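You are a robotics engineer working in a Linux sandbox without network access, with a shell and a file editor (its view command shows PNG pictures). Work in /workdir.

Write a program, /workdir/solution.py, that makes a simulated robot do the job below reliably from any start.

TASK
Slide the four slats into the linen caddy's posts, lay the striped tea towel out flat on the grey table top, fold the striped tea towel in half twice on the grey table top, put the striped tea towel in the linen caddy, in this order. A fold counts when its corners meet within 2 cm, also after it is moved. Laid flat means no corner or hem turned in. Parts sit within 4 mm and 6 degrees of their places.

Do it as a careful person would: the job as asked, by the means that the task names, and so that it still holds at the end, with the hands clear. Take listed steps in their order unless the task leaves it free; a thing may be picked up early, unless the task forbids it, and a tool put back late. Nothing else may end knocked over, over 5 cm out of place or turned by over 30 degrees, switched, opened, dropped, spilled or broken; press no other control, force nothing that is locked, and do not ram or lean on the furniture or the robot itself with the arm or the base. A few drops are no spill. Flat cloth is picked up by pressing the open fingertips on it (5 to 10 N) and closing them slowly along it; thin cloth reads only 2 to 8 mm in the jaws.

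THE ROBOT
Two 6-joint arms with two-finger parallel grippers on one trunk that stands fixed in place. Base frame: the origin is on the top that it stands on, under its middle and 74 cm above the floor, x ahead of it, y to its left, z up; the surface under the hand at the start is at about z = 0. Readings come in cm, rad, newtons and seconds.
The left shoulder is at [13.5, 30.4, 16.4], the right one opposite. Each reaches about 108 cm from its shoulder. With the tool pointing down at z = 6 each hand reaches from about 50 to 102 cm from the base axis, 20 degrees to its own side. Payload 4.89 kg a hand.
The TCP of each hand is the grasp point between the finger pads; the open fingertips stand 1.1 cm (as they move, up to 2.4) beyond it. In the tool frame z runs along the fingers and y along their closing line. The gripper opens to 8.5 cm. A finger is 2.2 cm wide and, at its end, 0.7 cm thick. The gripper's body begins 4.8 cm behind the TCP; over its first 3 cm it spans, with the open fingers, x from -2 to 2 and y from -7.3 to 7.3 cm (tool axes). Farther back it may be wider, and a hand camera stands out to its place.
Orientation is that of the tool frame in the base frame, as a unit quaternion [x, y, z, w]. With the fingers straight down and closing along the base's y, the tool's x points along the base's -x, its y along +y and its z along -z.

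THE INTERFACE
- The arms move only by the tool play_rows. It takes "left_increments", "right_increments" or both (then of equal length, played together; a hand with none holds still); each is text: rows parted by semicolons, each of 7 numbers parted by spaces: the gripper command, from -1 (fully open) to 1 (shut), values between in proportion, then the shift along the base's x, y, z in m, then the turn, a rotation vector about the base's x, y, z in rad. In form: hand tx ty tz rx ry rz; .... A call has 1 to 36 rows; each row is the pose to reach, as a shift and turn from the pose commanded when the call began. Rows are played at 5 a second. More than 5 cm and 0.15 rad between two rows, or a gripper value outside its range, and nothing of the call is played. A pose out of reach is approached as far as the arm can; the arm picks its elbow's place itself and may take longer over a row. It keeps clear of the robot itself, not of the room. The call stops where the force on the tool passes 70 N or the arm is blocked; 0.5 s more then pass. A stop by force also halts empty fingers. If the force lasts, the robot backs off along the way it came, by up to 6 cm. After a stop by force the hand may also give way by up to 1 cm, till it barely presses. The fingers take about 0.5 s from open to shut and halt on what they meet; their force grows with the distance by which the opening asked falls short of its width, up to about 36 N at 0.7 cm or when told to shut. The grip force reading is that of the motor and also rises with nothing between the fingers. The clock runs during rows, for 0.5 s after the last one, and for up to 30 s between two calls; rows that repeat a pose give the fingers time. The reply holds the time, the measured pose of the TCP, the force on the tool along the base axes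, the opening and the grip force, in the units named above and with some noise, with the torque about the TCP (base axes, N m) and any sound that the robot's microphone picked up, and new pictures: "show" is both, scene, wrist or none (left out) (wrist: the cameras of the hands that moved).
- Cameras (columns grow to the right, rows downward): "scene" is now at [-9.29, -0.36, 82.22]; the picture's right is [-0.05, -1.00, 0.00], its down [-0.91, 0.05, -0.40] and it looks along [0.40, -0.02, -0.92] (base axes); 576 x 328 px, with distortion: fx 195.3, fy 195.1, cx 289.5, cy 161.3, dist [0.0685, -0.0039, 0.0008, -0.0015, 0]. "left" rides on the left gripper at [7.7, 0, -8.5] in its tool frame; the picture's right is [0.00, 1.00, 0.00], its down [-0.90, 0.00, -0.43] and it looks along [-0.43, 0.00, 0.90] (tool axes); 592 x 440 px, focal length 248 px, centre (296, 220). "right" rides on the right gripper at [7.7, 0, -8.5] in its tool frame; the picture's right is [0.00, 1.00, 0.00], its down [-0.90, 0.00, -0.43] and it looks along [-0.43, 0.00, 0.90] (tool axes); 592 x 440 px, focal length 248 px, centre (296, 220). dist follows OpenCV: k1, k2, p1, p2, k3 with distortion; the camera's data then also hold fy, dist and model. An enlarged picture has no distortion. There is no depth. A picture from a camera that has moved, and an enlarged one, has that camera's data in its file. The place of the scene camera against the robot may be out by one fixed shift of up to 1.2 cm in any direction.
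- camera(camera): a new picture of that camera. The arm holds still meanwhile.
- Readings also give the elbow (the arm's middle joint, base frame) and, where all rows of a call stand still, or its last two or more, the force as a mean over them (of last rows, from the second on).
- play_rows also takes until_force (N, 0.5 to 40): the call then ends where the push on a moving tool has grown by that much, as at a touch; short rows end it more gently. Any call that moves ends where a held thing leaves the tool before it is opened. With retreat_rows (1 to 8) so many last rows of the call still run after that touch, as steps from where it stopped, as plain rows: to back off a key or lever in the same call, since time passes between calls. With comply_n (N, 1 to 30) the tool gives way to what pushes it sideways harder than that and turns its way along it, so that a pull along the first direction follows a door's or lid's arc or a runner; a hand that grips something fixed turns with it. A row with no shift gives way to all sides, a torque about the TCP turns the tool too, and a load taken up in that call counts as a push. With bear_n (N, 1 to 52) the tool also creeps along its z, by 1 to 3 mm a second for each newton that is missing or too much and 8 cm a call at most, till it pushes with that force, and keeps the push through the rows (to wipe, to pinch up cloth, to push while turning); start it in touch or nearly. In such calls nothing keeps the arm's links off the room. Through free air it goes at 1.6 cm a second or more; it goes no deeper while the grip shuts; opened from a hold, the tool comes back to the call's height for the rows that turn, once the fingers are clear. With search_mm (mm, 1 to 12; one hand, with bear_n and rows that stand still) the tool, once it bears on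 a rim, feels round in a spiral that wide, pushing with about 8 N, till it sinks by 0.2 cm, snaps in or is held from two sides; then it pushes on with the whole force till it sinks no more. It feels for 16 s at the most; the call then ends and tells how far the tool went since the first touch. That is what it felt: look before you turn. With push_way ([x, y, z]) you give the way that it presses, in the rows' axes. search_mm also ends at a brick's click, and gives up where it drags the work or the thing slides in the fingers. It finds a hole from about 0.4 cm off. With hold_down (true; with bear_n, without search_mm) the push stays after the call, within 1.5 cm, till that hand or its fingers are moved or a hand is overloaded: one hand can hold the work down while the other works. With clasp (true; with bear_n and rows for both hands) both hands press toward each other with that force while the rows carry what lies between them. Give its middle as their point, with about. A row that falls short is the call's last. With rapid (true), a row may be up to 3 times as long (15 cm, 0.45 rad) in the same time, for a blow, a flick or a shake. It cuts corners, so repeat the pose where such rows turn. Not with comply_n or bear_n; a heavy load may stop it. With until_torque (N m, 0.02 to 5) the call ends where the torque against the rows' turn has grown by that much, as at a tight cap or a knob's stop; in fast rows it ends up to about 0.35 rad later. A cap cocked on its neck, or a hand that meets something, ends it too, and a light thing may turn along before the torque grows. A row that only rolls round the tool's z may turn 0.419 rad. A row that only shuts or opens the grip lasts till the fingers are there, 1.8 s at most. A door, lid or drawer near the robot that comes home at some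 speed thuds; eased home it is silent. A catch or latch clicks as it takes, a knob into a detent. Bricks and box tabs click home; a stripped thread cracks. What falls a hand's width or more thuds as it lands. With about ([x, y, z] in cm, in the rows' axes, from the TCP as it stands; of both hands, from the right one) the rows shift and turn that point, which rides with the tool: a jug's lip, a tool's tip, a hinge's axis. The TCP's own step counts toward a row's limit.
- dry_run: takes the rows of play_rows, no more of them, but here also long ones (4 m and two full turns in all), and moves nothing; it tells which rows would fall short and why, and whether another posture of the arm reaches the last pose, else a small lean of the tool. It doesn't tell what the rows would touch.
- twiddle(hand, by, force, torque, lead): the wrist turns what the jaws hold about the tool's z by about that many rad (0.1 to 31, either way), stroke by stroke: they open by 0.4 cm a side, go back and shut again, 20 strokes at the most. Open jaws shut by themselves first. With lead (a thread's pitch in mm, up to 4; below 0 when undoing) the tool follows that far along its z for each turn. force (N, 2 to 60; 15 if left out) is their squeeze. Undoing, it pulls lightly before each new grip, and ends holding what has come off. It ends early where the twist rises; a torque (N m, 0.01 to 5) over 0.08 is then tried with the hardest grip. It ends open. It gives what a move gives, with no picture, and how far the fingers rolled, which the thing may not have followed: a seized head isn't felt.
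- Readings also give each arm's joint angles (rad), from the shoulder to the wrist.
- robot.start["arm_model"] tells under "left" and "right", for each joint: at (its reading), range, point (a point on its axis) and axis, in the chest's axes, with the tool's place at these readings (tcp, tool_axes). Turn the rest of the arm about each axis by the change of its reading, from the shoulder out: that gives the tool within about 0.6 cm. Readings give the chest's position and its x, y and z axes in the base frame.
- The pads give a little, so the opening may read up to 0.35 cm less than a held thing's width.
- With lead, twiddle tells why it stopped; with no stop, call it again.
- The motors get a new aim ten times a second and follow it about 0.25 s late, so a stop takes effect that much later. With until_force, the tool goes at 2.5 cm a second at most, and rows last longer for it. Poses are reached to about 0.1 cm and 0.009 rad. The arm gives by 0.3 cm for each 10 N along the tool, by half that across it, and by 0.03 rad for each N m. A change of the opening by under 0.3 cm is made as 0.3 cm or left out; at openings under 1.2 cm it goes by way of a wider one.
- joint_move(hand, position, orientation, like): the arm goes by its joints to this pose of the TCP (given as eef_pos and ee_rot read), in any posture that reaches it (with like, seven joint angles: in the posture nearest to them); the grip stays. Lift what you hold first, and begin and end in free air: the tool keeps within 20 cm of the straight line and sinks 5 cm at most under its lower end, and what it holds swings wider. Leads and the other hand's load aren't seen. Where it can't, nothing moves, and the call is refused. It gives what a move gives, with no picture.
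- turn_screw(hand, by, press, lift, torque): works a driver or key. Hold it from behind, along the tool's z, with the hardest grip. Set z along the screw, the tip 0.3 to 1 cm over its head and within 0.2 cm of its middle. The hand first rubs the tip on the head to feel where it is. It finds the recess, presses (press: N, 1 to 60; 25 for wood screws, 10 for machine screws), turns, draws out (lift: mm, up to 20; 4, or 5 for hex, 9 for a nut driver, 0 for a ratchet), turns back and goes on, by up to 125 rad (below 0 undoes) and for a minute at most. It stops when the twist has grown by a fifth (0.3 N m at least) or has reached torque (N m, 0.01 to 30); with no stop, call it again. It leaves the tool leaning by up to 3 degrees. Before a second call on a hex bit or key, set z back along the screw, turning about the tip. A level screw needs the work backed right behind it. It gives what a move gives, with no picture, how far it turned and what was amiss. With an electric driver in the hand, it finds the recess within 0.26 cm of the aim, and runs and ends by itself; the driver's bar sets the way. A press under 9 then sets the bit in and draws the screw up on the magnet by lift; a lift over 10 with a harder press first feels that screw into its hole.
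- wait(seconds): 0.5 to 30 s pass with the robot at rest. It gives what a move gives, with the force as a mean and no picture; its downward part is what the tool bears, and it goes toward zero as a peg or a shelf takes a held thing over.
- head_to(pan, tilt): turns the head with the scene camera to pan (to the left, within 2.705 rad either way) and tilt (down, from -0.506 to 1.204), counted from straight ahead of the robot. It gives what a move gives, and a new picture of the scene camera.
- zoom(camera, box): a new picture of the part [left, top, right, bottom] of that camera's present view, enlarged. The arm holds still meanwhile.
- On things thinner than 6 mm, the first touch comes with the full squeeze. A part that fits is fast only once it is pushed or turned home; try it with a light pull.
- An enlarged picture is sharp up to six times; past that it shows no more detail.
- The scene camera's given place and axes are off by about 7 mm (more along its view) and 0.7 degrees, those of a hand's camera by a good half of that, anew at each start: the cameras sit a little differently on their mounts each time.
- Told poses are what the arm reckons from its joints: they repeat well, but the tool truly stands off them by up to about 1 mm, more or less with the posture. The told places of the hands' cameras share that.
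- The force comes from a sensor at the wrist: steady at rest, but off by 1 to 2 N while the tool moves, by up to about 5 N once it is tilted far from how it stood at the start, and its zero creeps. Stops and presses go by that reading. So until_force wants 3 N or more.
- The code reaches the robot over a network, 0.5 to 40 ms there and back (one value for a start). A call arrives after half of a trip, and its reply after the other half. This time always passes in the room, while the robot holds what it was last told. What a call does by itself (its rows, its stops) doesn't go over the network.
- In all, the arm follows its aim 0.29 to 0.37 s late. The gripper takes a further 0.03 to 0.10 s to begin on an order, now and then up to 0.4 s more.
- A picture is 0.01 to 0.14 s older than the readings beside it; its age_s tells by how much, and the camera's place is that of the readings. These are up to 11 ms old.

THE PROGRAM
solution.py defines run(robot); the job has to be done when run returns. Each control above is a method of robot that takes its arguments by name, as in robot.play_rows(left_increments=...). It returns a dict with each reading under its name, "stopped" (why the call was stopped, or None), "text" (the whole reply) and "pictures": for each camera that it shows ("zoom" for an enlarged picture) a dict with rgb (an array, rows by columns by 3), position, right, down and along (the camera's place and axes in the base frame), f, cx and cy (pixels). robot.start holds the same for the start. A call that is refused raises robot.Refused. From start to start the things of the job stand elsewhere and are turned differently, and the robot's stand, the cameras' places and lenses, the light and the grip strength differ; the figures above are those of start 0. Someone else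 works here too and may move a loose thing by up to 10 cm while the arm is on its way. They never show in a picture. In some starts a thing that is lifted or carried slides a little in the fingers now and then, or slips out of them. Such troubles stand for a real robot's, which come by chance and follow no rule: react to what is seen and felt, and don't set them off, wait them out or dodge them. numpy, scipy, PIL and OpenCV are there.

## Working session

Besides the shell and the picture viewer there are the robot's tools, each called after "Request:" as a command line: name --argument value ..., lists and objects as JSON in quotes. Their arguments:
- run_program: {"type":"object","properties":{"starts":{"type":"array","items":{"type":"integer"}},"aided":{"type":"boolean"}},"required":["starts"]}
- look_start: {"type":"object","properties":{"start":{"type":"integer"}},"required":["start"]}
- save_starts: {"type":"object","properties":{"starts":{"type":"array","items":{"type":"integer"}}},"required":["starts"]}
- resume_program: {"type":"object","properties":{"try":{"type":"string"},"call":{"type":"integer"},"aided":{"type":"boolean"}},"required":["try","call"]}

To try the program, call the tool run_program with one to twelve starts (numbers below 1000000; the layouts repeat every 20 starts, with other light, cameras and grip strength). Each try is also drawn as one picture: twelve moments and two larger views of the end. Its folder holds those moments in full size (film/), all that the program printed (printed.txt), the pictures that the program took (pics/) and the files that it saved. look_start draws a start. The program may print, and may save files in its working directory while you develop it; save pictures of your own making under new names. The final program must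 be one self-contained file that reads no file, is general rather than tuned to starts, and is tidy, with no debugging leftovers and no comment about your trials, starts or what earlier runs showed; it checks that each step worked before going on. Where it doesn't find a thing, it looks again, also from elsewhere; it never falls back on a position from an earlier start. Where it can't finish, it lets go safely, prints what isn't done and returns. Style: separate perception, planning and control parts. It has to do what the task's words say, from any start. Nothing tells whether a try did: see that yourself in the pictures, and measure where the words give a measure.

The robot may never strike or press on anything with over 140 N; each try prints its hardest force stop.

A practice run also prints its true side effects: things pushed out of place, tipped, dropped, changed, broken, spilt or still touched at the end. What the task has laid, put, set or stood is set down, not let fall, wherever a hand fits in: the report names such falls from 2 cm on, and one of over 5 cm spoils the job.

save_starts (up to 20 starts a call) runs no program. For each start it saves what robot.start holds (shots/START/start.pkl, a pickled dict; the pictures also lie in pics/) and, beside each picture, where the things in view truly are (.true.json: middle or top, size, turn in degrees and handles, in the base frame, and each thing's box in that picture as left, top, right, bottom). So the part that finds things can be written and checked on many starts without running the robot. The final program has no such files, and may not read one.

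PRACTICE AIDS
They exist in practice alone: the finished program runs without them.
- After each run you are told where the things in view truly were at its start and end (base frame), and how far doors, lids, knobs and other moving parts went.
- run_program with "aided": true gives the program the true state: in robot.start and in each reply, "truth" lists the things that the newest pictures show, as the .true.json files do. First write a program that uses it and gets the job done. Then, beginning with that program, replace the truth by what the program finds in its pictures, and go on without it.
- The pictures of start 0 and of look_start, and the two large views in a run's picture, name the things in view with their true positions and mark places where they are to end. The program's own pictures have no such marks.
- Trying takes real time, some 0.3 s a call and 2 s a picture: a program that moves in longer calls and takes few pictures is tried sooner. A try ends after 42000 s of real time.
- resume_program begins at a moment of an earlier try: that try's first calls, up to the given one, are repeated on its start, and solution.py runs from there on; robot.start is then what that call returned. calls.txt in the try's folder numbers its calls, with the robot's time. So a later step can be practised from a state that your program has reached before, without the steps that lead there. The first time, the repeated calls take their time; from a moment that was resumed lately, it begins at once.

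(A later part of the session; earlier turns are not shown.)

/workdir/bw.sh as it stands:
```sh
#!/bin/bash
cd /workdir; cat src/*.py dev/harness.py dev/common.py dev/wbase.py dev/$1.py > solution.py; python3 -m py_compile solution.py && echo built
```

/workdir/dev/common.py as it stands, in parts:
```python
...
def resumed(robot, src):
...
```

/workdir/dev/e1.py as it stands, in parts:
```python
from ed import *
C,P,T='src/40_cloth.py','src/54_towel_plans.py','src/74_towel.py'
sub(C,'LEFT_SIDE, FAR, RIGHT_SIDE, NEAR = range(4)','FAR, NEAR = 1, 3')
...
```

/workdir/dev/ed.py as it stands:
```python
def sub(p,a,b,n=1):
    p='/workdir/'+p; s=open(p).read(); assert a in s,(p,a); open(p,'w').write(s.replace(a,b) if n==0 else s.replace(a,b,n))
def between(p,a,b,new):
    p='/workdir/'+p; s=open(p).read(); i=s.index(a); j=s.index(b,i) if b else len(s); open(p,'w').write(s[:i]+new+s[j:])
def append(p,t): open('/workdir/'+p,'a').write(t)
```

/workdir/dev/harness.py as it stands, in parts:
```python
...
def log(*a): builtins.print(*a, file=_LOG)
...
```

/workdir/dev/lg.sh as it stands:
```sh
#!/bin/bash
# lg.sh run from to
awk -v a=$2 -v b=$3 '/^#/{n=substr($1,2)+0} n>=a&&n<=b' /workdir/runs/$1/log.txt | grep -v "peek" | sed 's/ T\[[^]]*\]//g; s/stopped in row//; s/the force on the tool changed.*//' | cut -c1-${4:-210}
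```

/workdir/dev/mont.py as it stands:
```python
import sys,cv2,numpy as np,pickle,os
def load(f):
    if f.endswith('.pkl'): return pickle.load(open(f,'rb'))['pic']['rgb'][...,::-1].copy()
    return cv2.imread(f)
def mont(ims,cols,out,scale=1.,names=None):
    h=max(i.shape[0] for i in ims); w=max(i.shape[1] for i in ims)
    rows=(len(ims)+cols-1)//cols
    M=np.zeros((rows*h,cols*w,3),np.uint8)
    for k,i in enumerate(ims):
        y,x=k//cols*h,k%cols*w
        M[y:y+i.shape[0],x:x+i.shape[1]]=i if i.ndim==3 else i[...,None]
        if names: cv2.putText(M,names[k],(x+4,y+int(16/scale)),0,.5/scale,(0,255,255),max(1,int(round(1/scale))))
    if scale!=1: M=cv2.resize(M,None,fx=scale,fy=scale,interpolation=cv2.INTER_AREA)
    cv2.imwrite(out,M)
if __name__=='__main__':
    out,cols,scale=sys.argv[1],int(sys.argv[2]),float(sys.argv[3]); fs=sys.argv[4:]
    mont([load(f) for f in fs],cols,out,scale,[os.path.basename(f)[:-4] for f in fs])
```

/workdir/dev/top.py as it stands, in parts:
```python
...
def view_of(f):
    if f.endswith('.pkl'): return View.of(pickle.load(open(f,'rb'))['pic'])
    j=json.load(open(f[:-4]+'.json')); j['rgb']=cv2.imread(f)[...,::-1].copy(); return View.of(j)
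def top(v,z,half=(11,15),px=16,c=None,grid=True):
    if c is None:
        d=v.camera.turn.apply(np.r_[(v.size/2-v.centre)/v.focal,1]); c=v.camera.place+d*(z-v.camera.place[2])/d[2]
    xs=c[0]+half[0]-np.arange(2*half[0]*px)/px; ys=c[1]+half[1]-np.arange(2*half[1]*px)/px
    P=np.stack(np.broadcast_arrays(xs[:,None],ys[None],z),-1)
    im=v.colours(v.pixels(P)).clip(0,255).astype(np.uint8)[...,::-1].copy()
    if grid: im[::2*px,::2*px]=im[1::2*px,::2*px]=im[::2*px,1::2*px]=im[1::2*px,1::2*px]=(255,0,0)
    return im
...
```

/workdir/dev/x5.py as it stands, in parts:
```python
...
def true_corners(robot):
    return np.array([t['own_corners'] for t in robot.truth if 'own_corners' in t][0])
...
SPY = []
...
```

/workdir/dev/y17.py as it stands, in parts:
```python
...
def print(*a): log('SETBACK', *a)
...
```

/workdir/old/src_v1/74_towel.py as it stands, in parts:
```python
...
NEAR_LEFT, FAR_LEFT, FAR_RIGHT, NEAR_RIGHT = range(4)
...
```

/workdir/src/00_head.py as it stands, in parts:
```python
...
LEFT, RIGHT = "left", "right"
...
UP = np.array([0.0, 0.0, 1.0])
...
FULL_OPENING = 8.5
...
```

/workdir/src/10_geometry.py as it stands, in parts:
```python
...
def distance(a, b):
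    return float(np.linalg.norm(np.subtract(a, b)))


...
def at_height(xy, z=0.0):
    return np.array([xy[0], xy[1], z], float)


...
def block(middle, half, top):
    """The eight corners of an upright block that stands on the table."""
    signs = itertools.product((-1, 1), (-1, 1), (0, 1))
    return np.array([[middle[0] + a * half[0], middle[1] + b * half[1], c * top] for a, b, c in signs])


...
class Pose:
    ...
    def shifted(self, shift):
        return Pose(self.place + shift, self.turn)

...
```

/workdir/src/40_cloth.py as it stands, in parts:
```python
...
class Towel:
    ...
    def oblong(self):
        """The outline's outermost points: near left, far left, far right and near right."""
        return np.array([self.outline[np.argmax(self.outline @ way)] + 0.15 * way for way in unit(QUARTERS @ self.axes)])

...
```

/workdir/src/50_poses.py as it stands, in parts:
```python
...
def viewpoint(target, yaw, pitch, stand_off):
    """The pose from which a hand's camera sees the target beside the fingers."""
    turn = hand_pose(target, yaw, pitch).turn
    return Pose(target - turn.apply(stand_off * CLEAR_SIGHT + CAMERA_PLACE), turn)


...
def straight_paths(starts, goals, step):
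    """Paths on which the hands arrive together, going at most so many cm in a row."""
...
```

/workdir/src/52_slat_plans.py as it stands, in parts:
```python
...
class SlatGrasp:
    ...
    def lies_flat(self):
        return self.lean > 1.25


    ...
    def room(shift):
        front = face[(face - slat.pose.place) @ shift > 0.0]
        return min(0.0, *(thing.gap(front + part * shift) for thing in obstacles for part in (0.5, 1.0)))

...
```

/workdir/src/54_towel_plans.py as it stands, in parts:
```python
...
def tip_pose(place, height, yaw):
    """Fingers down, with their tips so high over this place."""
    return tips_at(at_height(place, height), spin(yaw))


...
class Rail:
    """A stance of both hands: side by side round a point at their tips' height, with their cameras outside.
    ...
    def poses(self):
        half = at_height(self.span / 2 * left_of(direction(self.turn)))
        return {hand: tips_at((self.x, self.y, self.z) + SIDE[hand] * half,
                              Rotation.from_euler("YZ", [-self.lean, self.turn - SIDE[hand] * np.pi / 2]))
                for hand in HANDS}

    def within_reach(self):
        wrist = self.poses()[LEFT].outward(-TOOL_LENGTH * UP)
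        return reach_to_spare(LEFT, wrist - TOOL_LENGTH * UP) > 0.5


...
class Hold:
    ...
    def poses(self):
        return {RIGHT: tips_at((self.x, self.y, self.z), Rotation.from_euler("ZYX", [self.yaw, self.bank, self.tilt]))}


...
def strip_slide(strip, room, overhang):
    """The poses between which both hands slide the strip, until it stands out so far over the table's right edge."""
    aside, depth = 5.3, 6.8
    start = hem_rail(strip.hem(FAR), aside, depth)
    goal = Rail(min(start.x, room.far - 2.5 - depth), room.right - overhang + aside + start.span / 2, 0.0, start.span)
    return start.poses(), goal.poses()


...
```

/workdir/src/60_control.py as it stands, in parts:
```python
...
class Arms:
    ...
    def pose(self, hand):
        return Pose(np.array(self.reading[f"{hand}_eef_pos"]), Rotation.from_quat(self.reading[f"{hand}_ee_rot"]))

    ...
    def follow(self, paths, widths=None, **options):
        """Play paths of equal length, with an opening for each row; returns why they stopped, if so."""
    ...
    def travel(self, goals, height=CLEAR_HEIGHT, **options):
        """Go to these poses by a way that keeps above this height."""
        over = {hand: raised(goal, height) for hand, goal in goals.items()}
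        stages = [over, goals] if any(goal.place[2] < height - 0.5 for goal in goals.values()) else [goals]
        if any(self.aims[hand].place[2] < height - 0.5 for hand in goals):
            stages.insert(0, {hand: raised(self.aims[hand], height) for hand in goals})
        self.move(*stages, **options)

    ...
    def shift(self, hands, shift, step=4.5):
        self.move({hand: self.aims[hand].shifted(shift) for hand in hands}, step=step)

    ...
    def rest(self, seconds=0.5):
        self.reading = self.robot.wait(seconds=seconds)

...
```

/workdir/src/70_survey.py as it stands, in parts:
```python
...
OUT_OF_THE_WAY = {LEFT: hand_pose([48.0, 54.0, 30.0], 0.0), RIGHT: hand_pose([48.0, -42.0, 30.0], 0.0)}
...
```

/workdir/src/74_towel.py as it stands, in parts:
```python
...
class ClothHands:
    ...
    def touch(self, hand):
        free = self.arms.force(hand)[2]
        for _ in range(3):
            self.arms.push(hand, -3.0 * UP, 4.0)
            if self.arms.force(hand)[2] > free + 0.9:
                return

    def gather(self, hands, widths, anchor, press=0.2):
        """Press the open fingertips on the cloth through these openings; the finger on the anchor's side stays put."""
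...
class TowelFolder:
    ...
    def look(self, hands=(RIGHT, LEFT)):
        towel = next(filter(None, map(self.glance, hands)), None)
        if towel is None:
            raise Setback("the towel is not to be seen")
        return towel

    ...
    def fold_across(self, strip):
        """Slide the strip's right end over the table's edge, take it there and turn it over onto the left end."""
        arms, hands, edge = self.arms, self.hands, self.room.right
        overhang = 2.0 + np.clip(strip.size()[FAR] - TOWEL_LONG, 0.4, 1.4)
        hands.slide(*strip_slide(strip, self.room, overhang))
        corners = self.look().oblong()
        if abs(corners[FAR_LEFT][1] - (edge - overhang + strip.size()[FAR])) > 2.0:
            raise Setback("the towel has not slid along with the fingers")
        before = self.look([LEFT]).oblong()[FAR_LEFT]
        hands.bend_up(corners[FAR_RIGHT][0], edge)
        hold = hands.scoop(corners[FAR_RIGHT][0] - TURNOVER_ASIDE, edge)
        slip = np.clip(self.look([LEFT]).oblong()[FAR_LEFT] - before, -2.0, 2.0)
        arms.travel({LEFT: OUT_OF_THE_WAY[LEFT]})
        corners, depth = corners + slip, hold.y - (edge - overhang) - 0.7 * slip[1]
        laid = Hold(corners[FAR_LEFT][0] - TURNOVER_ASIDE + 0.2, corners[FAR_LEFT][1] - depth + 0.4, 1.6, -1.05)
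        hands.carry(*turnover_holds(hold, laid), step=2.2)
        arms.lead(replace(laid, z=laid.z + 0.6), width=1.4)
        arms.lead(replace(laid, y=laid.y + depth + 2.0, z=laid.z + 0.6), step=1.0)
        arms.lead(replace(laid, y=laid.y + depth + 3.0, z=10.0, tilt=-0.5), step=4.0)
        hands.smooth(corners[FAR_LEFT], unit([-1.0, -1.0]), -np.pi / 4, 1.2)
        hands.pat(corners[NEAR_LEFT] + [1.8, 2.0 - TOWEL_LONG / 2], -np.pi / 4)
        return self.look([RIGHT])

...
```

View /workdir/v/a.png

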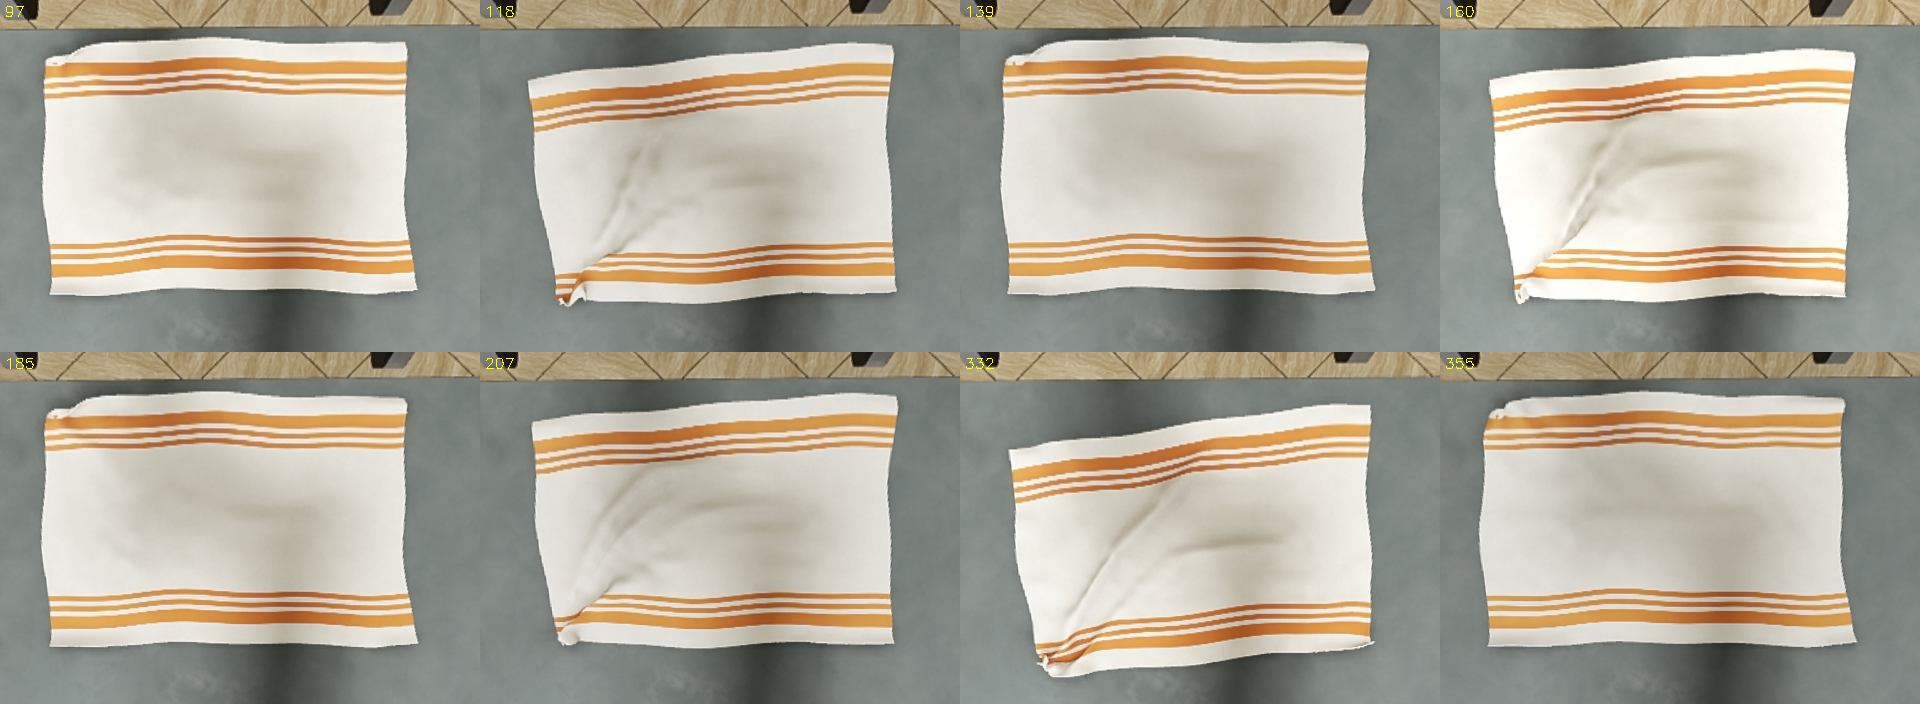

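```bash
cd /workdir && python3 - <<'EOF'
import sys; sys.path.insert(0,'dev')
from top import *
import re
d='runs/114_start256/'
ims=[];names=[]
for n,c in ((68,(60,-19)),(97,(61,-16)),(118,(33.5,-18)),(139,(61,-16)),(160,(33.5,-18)),(185,(61,-16)),(207,(34,-18)),(332,(32,-19)),(355,(61,-16))):
    try: ims.append(top(view_of(d+'snap_%03d.pkl'%n),0.4,(5,5),36,c=c,grid=False)); names.append(str(n))
    except Exception as e: print(n,e)
mont(ims,4,'v/a.png',1.,names)
EOF
dev/lg.sh 114_start256 18 97 | grep -v "travel\|rest\|push\|lay_out" | cut -c1-330; python3 dev/seq.py 0[78] | awk '{n=gsub(/HEM/,"HEM"); if(n>=7) print}' | cut -c1-700
```

```text
68 [Errno 2] No such file or directory: 'runs/114_start256/snap_068.pkl'
#18 PIC right eep_trying/get_bearings/calibrate/view_from/look ([[32.4, -29.8, 0.1], [35.9, -20.3, 0.1], [41.0, -20.1, 0.1], [53.1, -34.0, 0.1]], 0.21, 6.2)
#21 PIC right eep_trying/get_bearings/calibrate/view_from/look ([[32.4, -29.8, 0.1], [35.9, -20.3, 0.1], [41.0, -20.1, 0.1], [53.1, -34.0, 0.1]], 0.21, 6.2)
#24 PIC right eep_trying/get_bearings/calibrate/view_from/look ([[32.4, -29.8, 0.1], [35.9, -20.3, 0.1], [41.0, -20.1, 0.1], [53.1, -34.0, 0.1]], 0.21, 6.2)
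#27 PIC right eep_trying/get_bearings/calibrate/view_from/look ([[32.4, -29.8, 0.1], [35.9, -20.3, 0.1], [41.0, -20.1, 0.1], [53.1, -34.0, 0.1]], 0.21, 6.2)
CORR left -0.047366273198933315 -0.3385589986549927 -0.23852539649240373 -0.011508702459468572 0.005504993084275244 -0.005075810118003368
CORR right -0.01113489308029584 -0.17135903021034216 -0.6691031447360845 -0.0026264443720366375 -0.0005981511650741066 0.009486103397268783
CADDY 45.49531374867335 7.543268520345904 0.0 -0.0010334855207843865
TEST {'variant': 1, 'k': 0}
#30 PIC right ng/flatten/timed/fetch/look/overview/glance/look ([[32.4, -29.8, 0.1], [35.9, -20.3, 0.1], [41.0, -20.1, 0.1], [53.1, -34.0, 0.1]], 0.21, 6.2)
  > find_room Room(66.625, -70.725, BP([45.5   7.54  0.  ] y-0.06)[0. 0.]) (0.1s)
TOWEL  area 0.21 size [17.86 21.59  8.32 18.5 ] uneven 4.2 oblong [[43.9, -15.8], [57.3, -27.5], [37.7, -36.4], [32.2, -30.2]] [([52.7, -34.2], 1.01), ([57.2, -27.5], 0.44), ([42.7, -16.3], 0.36), ([41.1, -20.1
  > hem_ends None (0.0s)
  > first_holds [[right, Corner([35.88, -20.44], [0.87, -0.49], [-0.55, -0.83], 1.053, 0.961)], [right, Corner([52.74, -34.16], [-0.98, 0.22], [0.34, 0.94], 1.005, 0.882)], [right, Corner([42.68, -16.27], [-0.3
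#35 t=59.1 g/flatten/take_up/take_corner/pinch/close/gather | r [37.04, -23.0, 2.66] y-29.0 F[-0.5, 0.0, 6.4] op0.51 
#36 t=60.6 ke_corner/pinch/close/gather/shift/move/complete | r [36.96, -22.99, 4.49] y-29.0 F[0.4, 0.1, -0.4] op0.32 
  > pinch True (0.0s)
#38 t=67.1 /keep_trying/flatten/take_up/trail/move/complete | r [43.99, -10.16, 57.44] y89.8 F[0.1, 0.3, -0.9] op0.27 
#39 t=70.2 o/spread/keep_trying/flatten/take_up/trail/shake | r [43.96, -10.24, 57.46] y89.8 F[-0.2, 0.2, -0.1] op0.27 
#41 t=77.9 /keep_trying/flatten/take_up/trail/move/complete | r [43.99, -64.17, 3.03] y89.8 F[0.3, 0.2, 0.1] op0.27 
#44 PIC left g/flatten/take_up/look/look/overview/glance/look ([[46.1, -56.0, 0.1], [42.4, -66.1, 0.1], [34.6, -29.2, 0.1], [52.2, -29.5, 0.1]], 0.38, 4.9)
TOWEL  area 0.40 size [21.5  45.07  3.   40.  ] uneven 3.7 oblong [[34.7, -28.9], [55.6, -24.0], [46.1, -68.0], [43.1, -68.0]] [([34.8, -29.0], 1.06)]
  > second_hold Corner([34.79, -29.02], [0.49, -0.87], [0.87, 0.49], 1.058, 1.000) (0.0s)
#49 t=94.8 g/flatten/take_up/take_corner/pinch/close/gather | l [37.39, -30.11, 2.53] y-60.5 F[0.3, 1.1, 3.9] op0.24 
#50 t=95.7 ke_corner/pinch/close/gather/shift/move/complete | l [37.39, -30.04, 4.32] y-60.5 F[-0.5, -0.2, -1.0] op0.24 
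  > pinch True (0.0s)
  > tighten 41.845 (0.1s)
#73 PIC right ng/flatten/timed/fetch/look/overview/glance/look ([[48.7, -63.6, 0.1], [28.3, -58.2, 0.1], [32.9, -15.7, 0.5], [61.4, -19.5, 0.4]], 0.85, 3.0)
TOWEL  area 0.86 size [29.87 45.94 21.25 43.85] uneven 2.8 oblong [[32.2, -14.5], [61.7, -19.4], [48.8, -63.5], [28.2, -58.1]] [([28.4, -58.0], 1.02), ([48.7, -63.4], 1.07), ([61.5, -19.5], 1.05)]
  > hem_ends {left: Corner([61.54, -19.51], [-0.16, -0.99], [-0.99, 0.17], 1.051, 1.000), right: Corner([48.7, -63.39], [0.48, 0.88], [-0.9, 0.43], 1.069, 1.000)} (0.0s)
#80 t=154.5 /keep_trying/flatten/take_hem/pinch/close/gather | l [59.52, -21.44, 2.52] y-99.0 F[0.8, 0.6, 1.9] op0.24 | r [48.27, -60.56, 2.53] y60.9 F[-0.6, -0.6, 5.1] op0.24 
#81 t=155.3 /take_hem/pinch/close/gather/shift/move/complete | l [59.47, -21.43, 4.33] y-99.0 F[0.0, 0.6, -0.8] op0.24 | r [48.23, -60.55, 4.37] y61.0 F[0.4, -0.1, -0.5] op0.24 
  > pinch True (0.0s)
  > tighten 42.159 (0.0s)
#97 PIC right ng/flatten/timed/fetch/look/overview/glance/look ([[33.5, -59.7, 1.1], [64.6, -58.9, 0.1], [61.6, -14.3, 0.8], [33.3, -14.2, 1.3]], 0.99, 1.6)
TOWEL  area 1.02 size [29.96 45.52 31.28 46.31] uneven 1.8 oblong [[33.0, -13.9], [63.0, -13.5], [64.5, -59.0], [33.3, -60.2]] [([33.4, -60.1], 1.04), ([64.4, -58.9], 1.04), ([33.2, -14.0], 1.0)]
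  > hem_ends {left: Corner([62.9, -13.63], [0.17, -0.99], [-0.99, 0.12], 0.272, 0.975), right: Corner([64.42, -58.91], [0.0, 1.0], [-1.0, 0.03], 1.041, 1.000)} (0.0s)Traceback (most recent call last):
  File "/workdir/dev/seq.py", line 28, in <module>
    print(run[-3:],'t=%s'%t,re.sub(r'(OUT !\S+ )+','OUT ',' '.join(out)).replace('LENGTHWISE','F1').replace('ACROSS','F2'))
                          ^
NameError: name 't' is not defined
```

View /workdir/v/a.png

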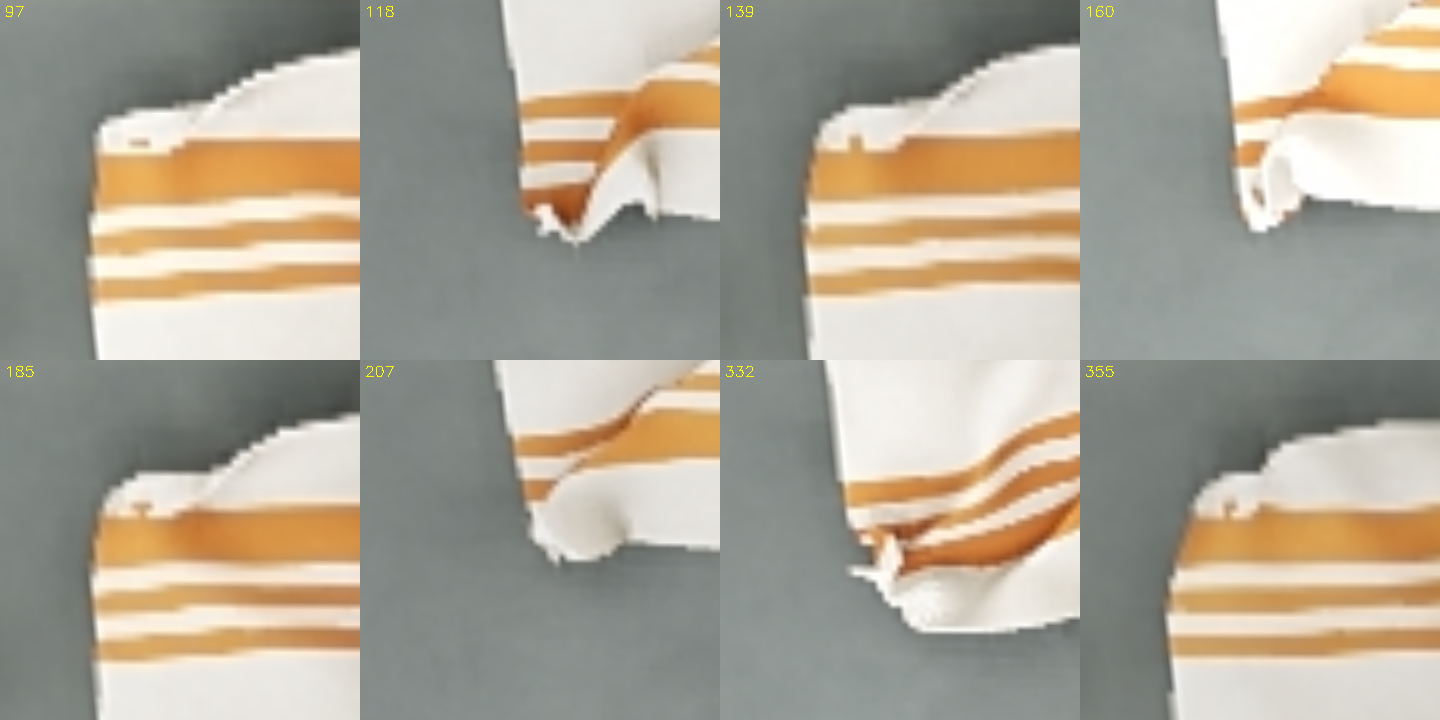

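```bash
cd /workdir && cat > dev/t75.py <<'EOF'
import glob,re,ast,numpy as np,collections
g=lambda x: ast.literal_eval(x[x.index('([['):])
N=0; H=collections.Counter()
for f in sorted(glob.glob('runs/*/log.txt')):
    if int(f[5:8])<45: continue
    rows=[]; hems=0; done=False; prev=''
    for l in open(f):
        if 'PIC right' in l and 'flatten' in l and 'glance' in l and '([[' in l:
            c,o,_=g(l); c=np.array(c)
            rows.append((int(l.split()[0][1:]),o,np.linalg.norm(c[0]-c[1]),np.linalg.norm(c[2]-c[3])))
        if l.startswith('STAGE flat') or 'fold_lengthwise' in l: done=True; break
    if not rows: continue
    N+=1; H[(len(rows)-1,done)]+=1
    for k in (2,3):
        s=[r for r in rows if r[1]>0.9]
        run=best=0
        for r in s:
            run=run+1 if r[k]<29.3 else 0; best=max(best,run)
        if best>=3: print(f[5:18],'done' if done else 'NOT',k,' '.join('%d:%.1f'%(r[0],r[k]) for r in s))
print(N,sorted(H.items()))
EOF
python3 dev/t75.py
```

```text
067_start122/ NOT 3 238:28.5 329:27.3 429:28.1 501:28.6
114_start256/ NOT 3 97:28.3 118:28.3 139:28.1 160:28.2 185:28.1 207:28.2 332:26.9 355:28.2
118 [((2, True), 39), ((3, True), 17), ((4, True), 5), ((5, True), 13), ((6, True), 6), ((7, False), 1), ((7, True), 2), ((8, False), 1), ((8, True), 3), ((9, False), 1), ((9, True), 5), ((10, False), 2), ((10, True), 4), ((11, False), 1), ((11, True), 4), ((12, False), 4), ((13, False), 3), ((13, True), 2), ((14, False), 2), ((15, False), 1), ((15, True), 1), ((47, False), 1)]
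```

```bash
cd /workdir && python3 - <<'EOF'
import sys; sys.path.insert(0,'/workdir/dev')
from ed import *
P='src/54_towel_plans.py'; T='src/74_towel.py'
sub(T,'corners[FAR_LEFT][1] - depth + 0.4,','corners[FAR_LEFT][1] - depth + 0.7,')
sub(P,'''    goal = Rail(min(start.x, room.far - 2.5 - depth), room.right - overhang + aside + start.span / 2, 0.0, start.span)
''','''    goal = Rail(min(start.x, room.far - 3.0 - depth), room.right - overhang + aside + start.span / 2, 0.0, start.span)
    while not within_reach(LEFT, goal.poses()[LEFT].place) and goal.x > start.x - 12.0:
        goal = replace(goal, x=goal.x - 0.5)
''')
EOF
cat > dev/w9.py <<'EOF'
def closeup(arms, cams, place, tag):
    arms.travel({LEFT: viewpoint(at_height(place), 0.0, 0.2, 20.0)}, width=FULL_OPENING); arms.rest()
    cams.look(LEFT, block(place, (4.5, 4.5), 1.0)); c = true_corners(SPY[0])
    print('RESULT', tag, SPY[0].n, c[2], 'side %.1f' % distance(c[2], c[3]))
def go(robot):
    arms, cams, watch, f = resumed(robot, '114'); hands = f.hands
    t = f.look(); c = t.oblong()[FAR_LEFT]
    closeup(arms, cams, c, 'before')
    for k, (dx, dy, F) in enumerate(((1, 0, 5.0), (1, 0, 9.0), (0.7, 0.7, 9.0))):
        way = np.array([dx, dy])
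        arms.travel({RIGHT: tip_pose(c + [-9, -16], 1.5, np.pi / 2), LEFT: tip_pose(c + [0, -1.1] - 1.6 * way, 2.5, -np.pi / 2)}, width=0.5)
        hands.touch(RIGHT); arms.shift([RIGHT], -0.15 * UP); hands.touch(LEFT)
        goal = arms.aims[LEFT].shifted(at_height(4.0 * way))
        arms.follow(straight_paths(arms.aims, {LEFT: goal}, 0.5), bear_n=F); arms.aims[LEFT] = arms.pose(LEFT)
        arms.travel({RIGHT: OUT_OF_THE_WAY[RIGHT]})
        closeup(arms, cams, c, k)
        t = f.look(); c = t.oblong()[FAR_LEFT]; print(t.lies_flat())
EOF
./bw.sh w9
```

```text
built
```

Request:
resume_program --try "114_start256" --call 97 --aided true

```text
start 256: the program ran to its end; ended at 253 s after 32 calls; force stops 0; side effects: none; picture: runs/115_start256/film.png
truly, at the start (base frame, cm): linen caddy middle [45.5, 7.5, 3.2], turned 90.0 degrees; long green slat middle [46.4, 24.2, 3.3], turned 180.0 degrees; short green slat middle [46.4, 27.6, 3.3], turned 180.0 degrees; short green slat middle [46.4, 31.0, 3.3], turned 180.0 degrees; long green slat middle [46.5, 34.4, 3.3], turned 180.0 degrees; striped tea towel middle [44.3, -27.4, 2.1], its own corners [[32.4, -29.8, 0.1], [35.9, -20.3, 0.1], [41.0, -20.1, 0.1], [53.1, -34.0, 0.1]], 21% lying open; grey table top top [27.0, -11.0, 0.0], turned 90.0 degrees; linen caddy top [45.5, 7.5, 0.8], turned 90.0 degrees; slat rack middle [46.4, 29.3, 1.1], turned 90.0 degrees
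truly, at the end (base frame, cm): linen caddy middle [45.5, 7.5, 3.2], turned 90.0 degrees; long green slat middle [46.4, 24.2, 3.3], turned 180.0 degrees; short green slat middle [46.4, 27.6, 3.3], turned 180.0 degrees; short green slat middle [46.4, 31.0, 3.3], turned 180.0 degrees; long green slat middle [46.5, 34.4, 3.3], turned 180.0 degrees; striped tea towel middle [52.8, -34.3, 0.1], its own corners [[33.0, -54.2, 1.1], [63.7, -58.7, 0.1], [68.1, -16.0, -2.4], [42.8, -9.5, 1.3]], 96% lying open; grey table top top [27.0, -11.0, 0.0], turned 90.0 degrees; linen caddy top [45.5, 7.5, 0.8], turned 90.0 degrees
RESULT before 10 [ 61.6 -14.3   0.8] side 28.3
RESULT 0 21 [ 66.8 -14.6   0.5] side 28.1
False
FAILED a pose is out of reach
```

```bash
cd /workdir && dev/lg.sh 115_start256 8 32 230| grep -v "rest"; python3 - <<'EOF'
import sys; sys.path.insert(0,'/workdir/dev')
from top import *
d='/workdir/runs/115_start256/'
ims=[pickle.load(open(d+'snap_%03d.pkl'%n,'rb'))['pic']['rgb'][...,::-1].copy() for n in (10,21)]
mont(ims,2,'/workdir/v/a.png',1.,['10','21'])
EOF
```

```text
#8 t=197.8 go/closeup/travel/move/complete | l [69.81, -13.49, 10.06] y-0.1 F[0.8, 0.4, 0.0] op8.53 
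#10 PIC left go/closeup/look ([[33.5, -59.7, 1.1], [64.6, -58.9, 0.1], [61.6, -14.3, 0.8], [33.3, -14.2, 1.3]], 0.99, 1.6)
#11 t=203.5 go/travel/move/complete | l [61.36, -14.61, 4.92] y-89.8 F[0.0, 0.0, -0.2] op0.41 | r [53.97, -29.49, 3.96] y89.7 F[0.1, 0.1, 0.7] op0.43 
#12 t=205.4 go/touch/push | r [54.01, -29.48, 2.57] y89.7 F[-0.1, 0.0, 1.5] op0.43 STOP  7 (right hand): 
#13 t=206.4 go/touch/push | r [54.01, -29.48, 2.56] y89.7 F[0.2, -0.2, 1.5] op0.43 STOP  3 (right hand): 
#14 t=207.4 go/touch/push | r [54.01, -29.48, 2.57] y89.7 F[0.1, -0.1, 1.1] op0.43 STOP  2 (right hand): 
#15 t=208.3 go/shift/move/complete | r [53.98, -29.48, 2.55] y89.7 F[1.2, -0.4, 5.1] op0.43 
#16 t=210.8 go/touch/push | l [61.4, -14.63, 2.91] y-89.8 F[0.2, 0.7, 2.1] op0.41 STOP  10 (left hand): 
#17 t=213.7 go | l [65.25, -14.68, 2.72] y-89.9 F[-2.8, -0.9, 6.4] op0.49 
#18 t=218.1 go/travel/move/complete | r [47.98, -41.97, 30.08] y-0.2 F[0.3, -0.4, -0.4] op0.43 
#19 t=222.8 go/closeup/travel/move/complete | l [69.88, -13.4, 9.92] y0.1 F[1.2, 0.5, 0.0] op8.53 
#21 PIC left go/closeup/look ([[33.2, -56.4, 1.1], [64.2, -58.8, 0.1], [66.8, -14.6, 0.5], [38.9, -11.1, 1.3]], 0.98, 1.5)
#22 t=228.7 o/look/look/overview/glance/travel/move/complete | l [48.06, 54.11, 29.79] y-0.1 F[0.4, -1.1, -0.1] op8.53 | r [46.07, -33.43, 44.68] y-0.1 F[0.5, -0.5, 0.5] op8.53 
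#24 PIC right go/look/look/overview/glance/look ([[33.2, -56.4, 1.1], [64.2, -58.8, 0.1], [66.8, -14.6, 0.5], [38.9, -11.1, 1.3]], 0.98, 1.5)
TOWEL  area 0.97 size [27.53 45.2  31.28 46.55] uneven 1.1 oblong [[38.9, -10.6], [66.2, -13.8], [64.2, -59.0], [33.0, -56.8]] [([33.2, -56.7], 1.06), ([64.1, -58.9], 1.01), ([39.0, -10.7], 1.03)]
#25 t=235.3 go/travel/move/complete | l [64.69, -14.87, 4.72] y-89.8 F[-0.4, 0.1, -0.3] op0.59 | r [57.17, -29.81, 4.11] y89.6 F[0.5, -0.3, 0.7] op0.43 
#26 t=237.3 go/touch/push | r [57.18, -29.8, 2.56] y89.6 F[-0.1, -0.2, 1.4] op0.43 STOP  7 (right hand): 
#27 t=238.3 go/touch/push | r [57.19, -29.8, 2.56] y89.6 F[0.1, 0.3, 1.7] op0.43 STOP  2 (right hand): 
#28 t=239.2 go/shift/move/complete | r [57.2, -29.79, 2.54] y89.6 F[-1.0, 0.0, 5.8] op0.43 
#29 t=241.7 go/touch/push | l [64.72, -14.93, 2.57] y-89.8 F[-0.1, -1.3, 1.3] op0.59 STOP  10 (left hand): 
#30 t=244.6 go | l [68.69, -14.92, 1.66] y-89.8 F[-0.4, -0.1, 0.2] op0.59 
#31 t=249.1 go/travel/move/complete | r [47.98, -41.95, 30.18] y-0.2 F[0.2, -0.1, 0.0] op0.43 
#32 t=252.7 go/closeup/travel/move/complete | l [71.83, -13.98, 13.0] y-22.6 F[0.3, 0.0, -0.2] op8.48 
  NOTE left hand out of reach, approached as far as the arm can: row 15 (row 15: joint 3 at its end (1 is at the shoulder); short by 0.4 cm and 0.07 rad)
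```

View /workdir/v/a.png

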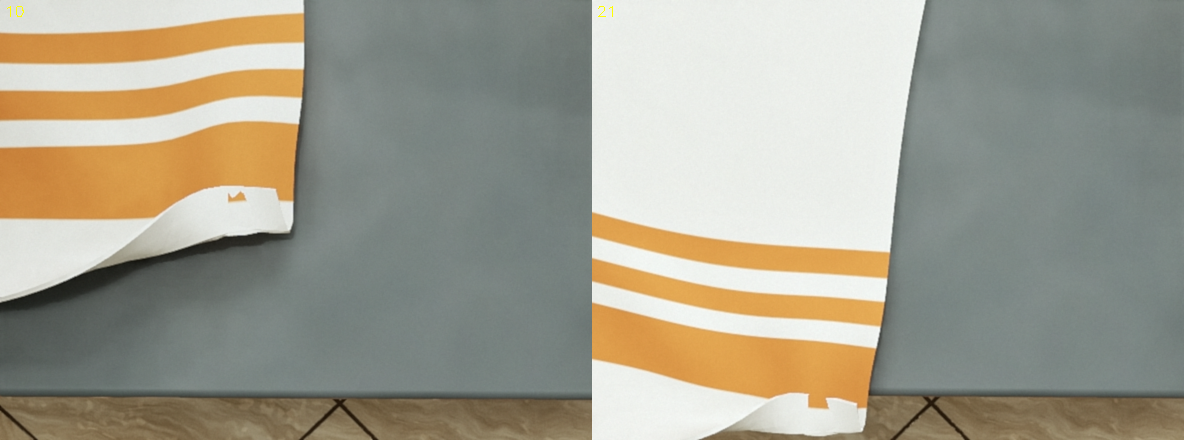

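```bash
cd /workdir && cat > dev/w9.py <<'EOF'
def closeup(arms, cams, place, tag):
    arms.travel({LEFT: viewpoint(at_height(place), 0.0, -0.1, 20.0)}, width=FULL_OPENING); arms.rest()
    cams.look(LEFT, block(place, (4.5, 4.5), 1.0)); c = true_corners(SPY[0])
    print('RESULT', tag, SPY[0].n, c[2], 'side %.1f' % distance(c[2], c[3])); return c[2][:2]
def go(robot):
    arms, cams, watch, f = resumed(robot, '114'); hands = f.hands
    c = closeup(arms, cams, np.array([61.6, -14.3]), 'before')
    for k, (inside, press) in enumerate(((0.3, 0.25), (0.3, 0.5), (0.8, 0.5))):
        arms.travel({LEFT: tip_pose(c + [-inside, -0.9], 2.5, -np.pi / 2)}, width=1.3)
        widths = np.arange(1.3, 5.2, 0.35)
        hands.gather([LEFT], widths, np.array([-1.0, 0, 0]), press)
        c = closeup(arms, cams, c, k)
        if distance(*true_corners(SPY[0])[2:]) > 29.8: break
EOF
./bw.sh w9
```

```text
built
```

Request:
resume_program --try "114_start256" --call 97 --aided true

```text
start 256: the program ran to its end; ended at 247 s after 28 calls; force stops 0; side effects: none; picture: runs/116_start256/film.png
truly, at the start (base frame, cm): linen caddy middle [45.5, 7.5, 3.2], turned 90.0 degrees; long green slat middle [46.4, 24.2, 3.3], turned 180.0 degrees; short green slat middle [46.4, 27.6, 3.3], turned 180.0 degrees; short green slat middle [46.4, 31.0, 3.3], turned 180.0 degrees; long green slat middle [46.5, 34.4, 3.3], turned 180.0 degrees; striped tea towel middle [44.3, -27.4, 2.1], its own corners [[32.4, -29.8, 0.1], [35.9, -20.3, 0.1], [41.0, -20.1, 0.1], [53.1, -34.0, 0.1]], 21% lying open; grey table top top [27.0, -11.0, 0.0], turned 90.0 degrees; linen caddy top [45.5, 7.5, 0.8], turned 90.0 degrees; slat rack middle [46.4, 29.3, 1.1], turned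 90.0 degrees
truly, at the end (base frame, cm): linen caddy middle [45.5, 7.5, 3.2], turned 90.0 degrees; long green slat middle [46.4, 24.2, 3.3], turned 180.0 degrees; short green slat middle [46.4, 27.6, 3.3], turned 180.0 degrees; short green slat middle [46.4, 31.0, 3.3], turned 180.0 degrees; long green slat middle [46.5, 34.4, 3.3], turned 180.0 degrees; striped tea towel middle [50.9, -35.6, 0.2], its own corners [[33.4, -57.7, 1.1], [64.4, -59.1, 0.1], [65.7, -15.1, 0.8], [37.5, -12.1, 1.3]], 99% lying open; grey table top top [27.0, -11.0, 0.0], turned 90.0 degrees; linen caddy top [45.5, 7.5, 0.8], turned 90.0 degrees
RESULT before 7 [ 61.6 -14.3   0.8] side 28.3
RESULT 0 14 [ 62.3 -14.6   0.9] side 28.2
RESULT 1 21 [ 62.9 -15.    0.8] side 28.2
RESULT 2 28 [ 65.7 -15.1   0.8] side 28.4
```

```bash
cd /workdir && dev/lg.sh 116_start256 5 42 200| grep -v "rest\|closeup/tr"; cat > dev/cu.py <<'EOF'
import sys,re; sys.path.insert(0,'/workdir/dev')
from top import *
ims=[];names=[]
for d in sorted(glob.glob('/workdir/runs/'+sys.argv[1]+'_*')):
    for l in open(d+'/log.txt'):
        m=re.match(r'#(\d+) PIC \w+ \S*closeup',l)
        if m: ims.append(pickle.load(open(d+'/snap_%03d.pkl'%int(m.group(1)),'rb'))['pic']['rgb'][...,::-1].copy()); names.append(m.group(1))
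mont(ims,4,'/workdir/v/a.png',.75,names)
EOF
python3 dev/cu.py 116
```

```text
#7 PIC left go/closeup/look ([[33.5, -59.7, 1.1], [64.6, -58.9, 0.1], [61.6, -14.3, 0.8], [33.3, -14.2, 1.3]], 0.99, 1.6)
#8 t=201.2 go/travel/move/complete | l [61.33, -15.21, 4.93] y-90.0 F[0.8, -0.5, -0.7] op1.27 
#9 t=203.7 go/gather/touch/push | l [61.36, -15.24, 2.94] y-90.0 F[0.0, -0.1, 1.6] op1.27 STOP  9 (left hand): 
#10 t=206.7 go/gather | l [63.21, -15.16, 2.23] y-90.0 F[-0.3, -0.1, -0.5] op5.21 
#11 t=207.6 go/gather/shift/move/complete | l [63.21, -15.14, 4.25] y-90.0 F[-0.1, 0.4, -0.2] op5.21 
#14 PIC left go/closeup/look ([[33.5, -59.6, 1.1], [64.6, -58.9, 0.1], [62.3, -14.6, 0.9], [34.1, -13.9, 1.3]], 0.99, 1.5)
#15 t=217.6 go/travel/move/complete | l [61.99, -15.51, 4.85] y-89.8 F[0.0, 0.2, -1.0] op1.27 
#16 t=220.0 go/gather/touch/push | l [62.03, -15.56, 2.9] y-89.8 F[0.1, 0.7, 1.3] op1.27 STOP  9 (left hand): 
#17 t=223.0 go/gather | l [63.88, -15.54, 2.12] y-89.8 F[-1.0, 0.3, 5.1] op5.24 
#18 t=223.9 go/gather/shift/move/complete | l [63.92, -15.42, 3.95] y-89.8 F[0.6, 0.0, -0.6] op5.16 
#21 PIC left go/closeup/look ([[33.5, -59.5, 1.1], [64.6, -58.9, 0.1], [62.9, -15.0, 0.8], [34.7, -13.7, 1.3]], 0.99, 1.4)
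#22 t=233.9 go/travel/move/complete | l [62.12, -15.88, 4.9] y-90.0 F[-0.3, 0.9, -0.4] op1.24 
#23 t=236.4 go/gather/touch/push | l [62.12, -15.9, 2.85] y-90.0 F[-0.1, 0.5, 1.7] op1.24 STOP  10 (left hand): 
#24 t=240.1 go/gather | l [64.08, -15.87, 2.22] y-90.2 F[-0.7, -0.3, 6.5] op5.32 
#25 t=241.0 go/gather/shift/move/complete | l [64.07, -15.86, 3.95] y-90.2 F[0.1, -0.1, -0.9] op5.13 
#28 PIC left go/closeup/look ([[33.4, -57.7, 1.1], [64.4, -59.1, 0.1], [65.7, -15.1, 0.8], [37.5, -12.1, 1.3]], 0.99, 1.5)
```

View /workdir/v/a.png

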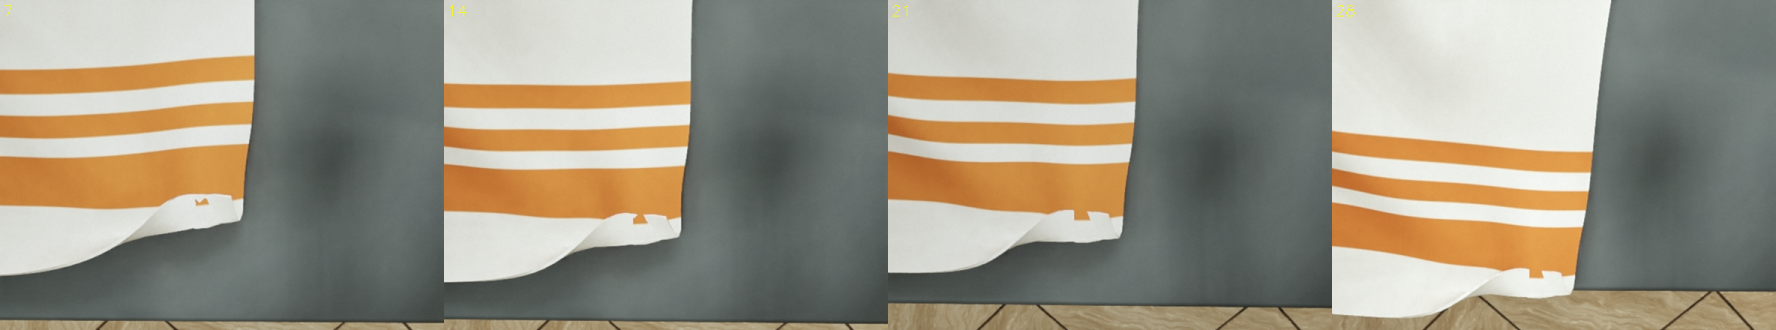

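```bash
cd /workdir; ls; ls src; wc -l src/*; cat build.sh
```

```text
__pycache__
build.sh
bw.sh
dev
model
old
pics
runs
shots
solution.py
src
start0
v
zb.sh
00_head.py
10_geometry.py
20_view.py
30_rigid.py
40_cloth.py
50_poses.py
52_slat_plans.py
54_towel_plans.py
60_control.py
70_survey.py
72_slats.py
74_towel.py
90_run.py
   55 src/00_head.py
  107 src/10_geometry.py
   63 src/20_view.py
  306 src/30_rigid.py
  256 src/40_cloth.py
   92 src/50_poses.py
  100 src/52_slat_plans.py
  244 src/54_towel_plans.py
  152 src/60_control.py
  158 src/70_survey.py
  208 src/72_slats.py
  349 src/74_towel.py
   21 src/90_run.py
 2111 total
#!/bin/bash
# usage: build.sh [experiment]   (no argument: the final program)
cd /workdir
if [ -z "$1" ]; then cat src/*.py > solution.py; else cat src/*.py dev/harness.py dev/common.py dev/$1.py > solution.py; fi
python3 -m py_compile solution.py && wc -l solution.py
mkdir -p /tmp/099_start1 && cd /tmp/099_start1 && python3 -c "import runpy; runpy.run_path('/workdir/solution.py')['run']; print('loads')"
```

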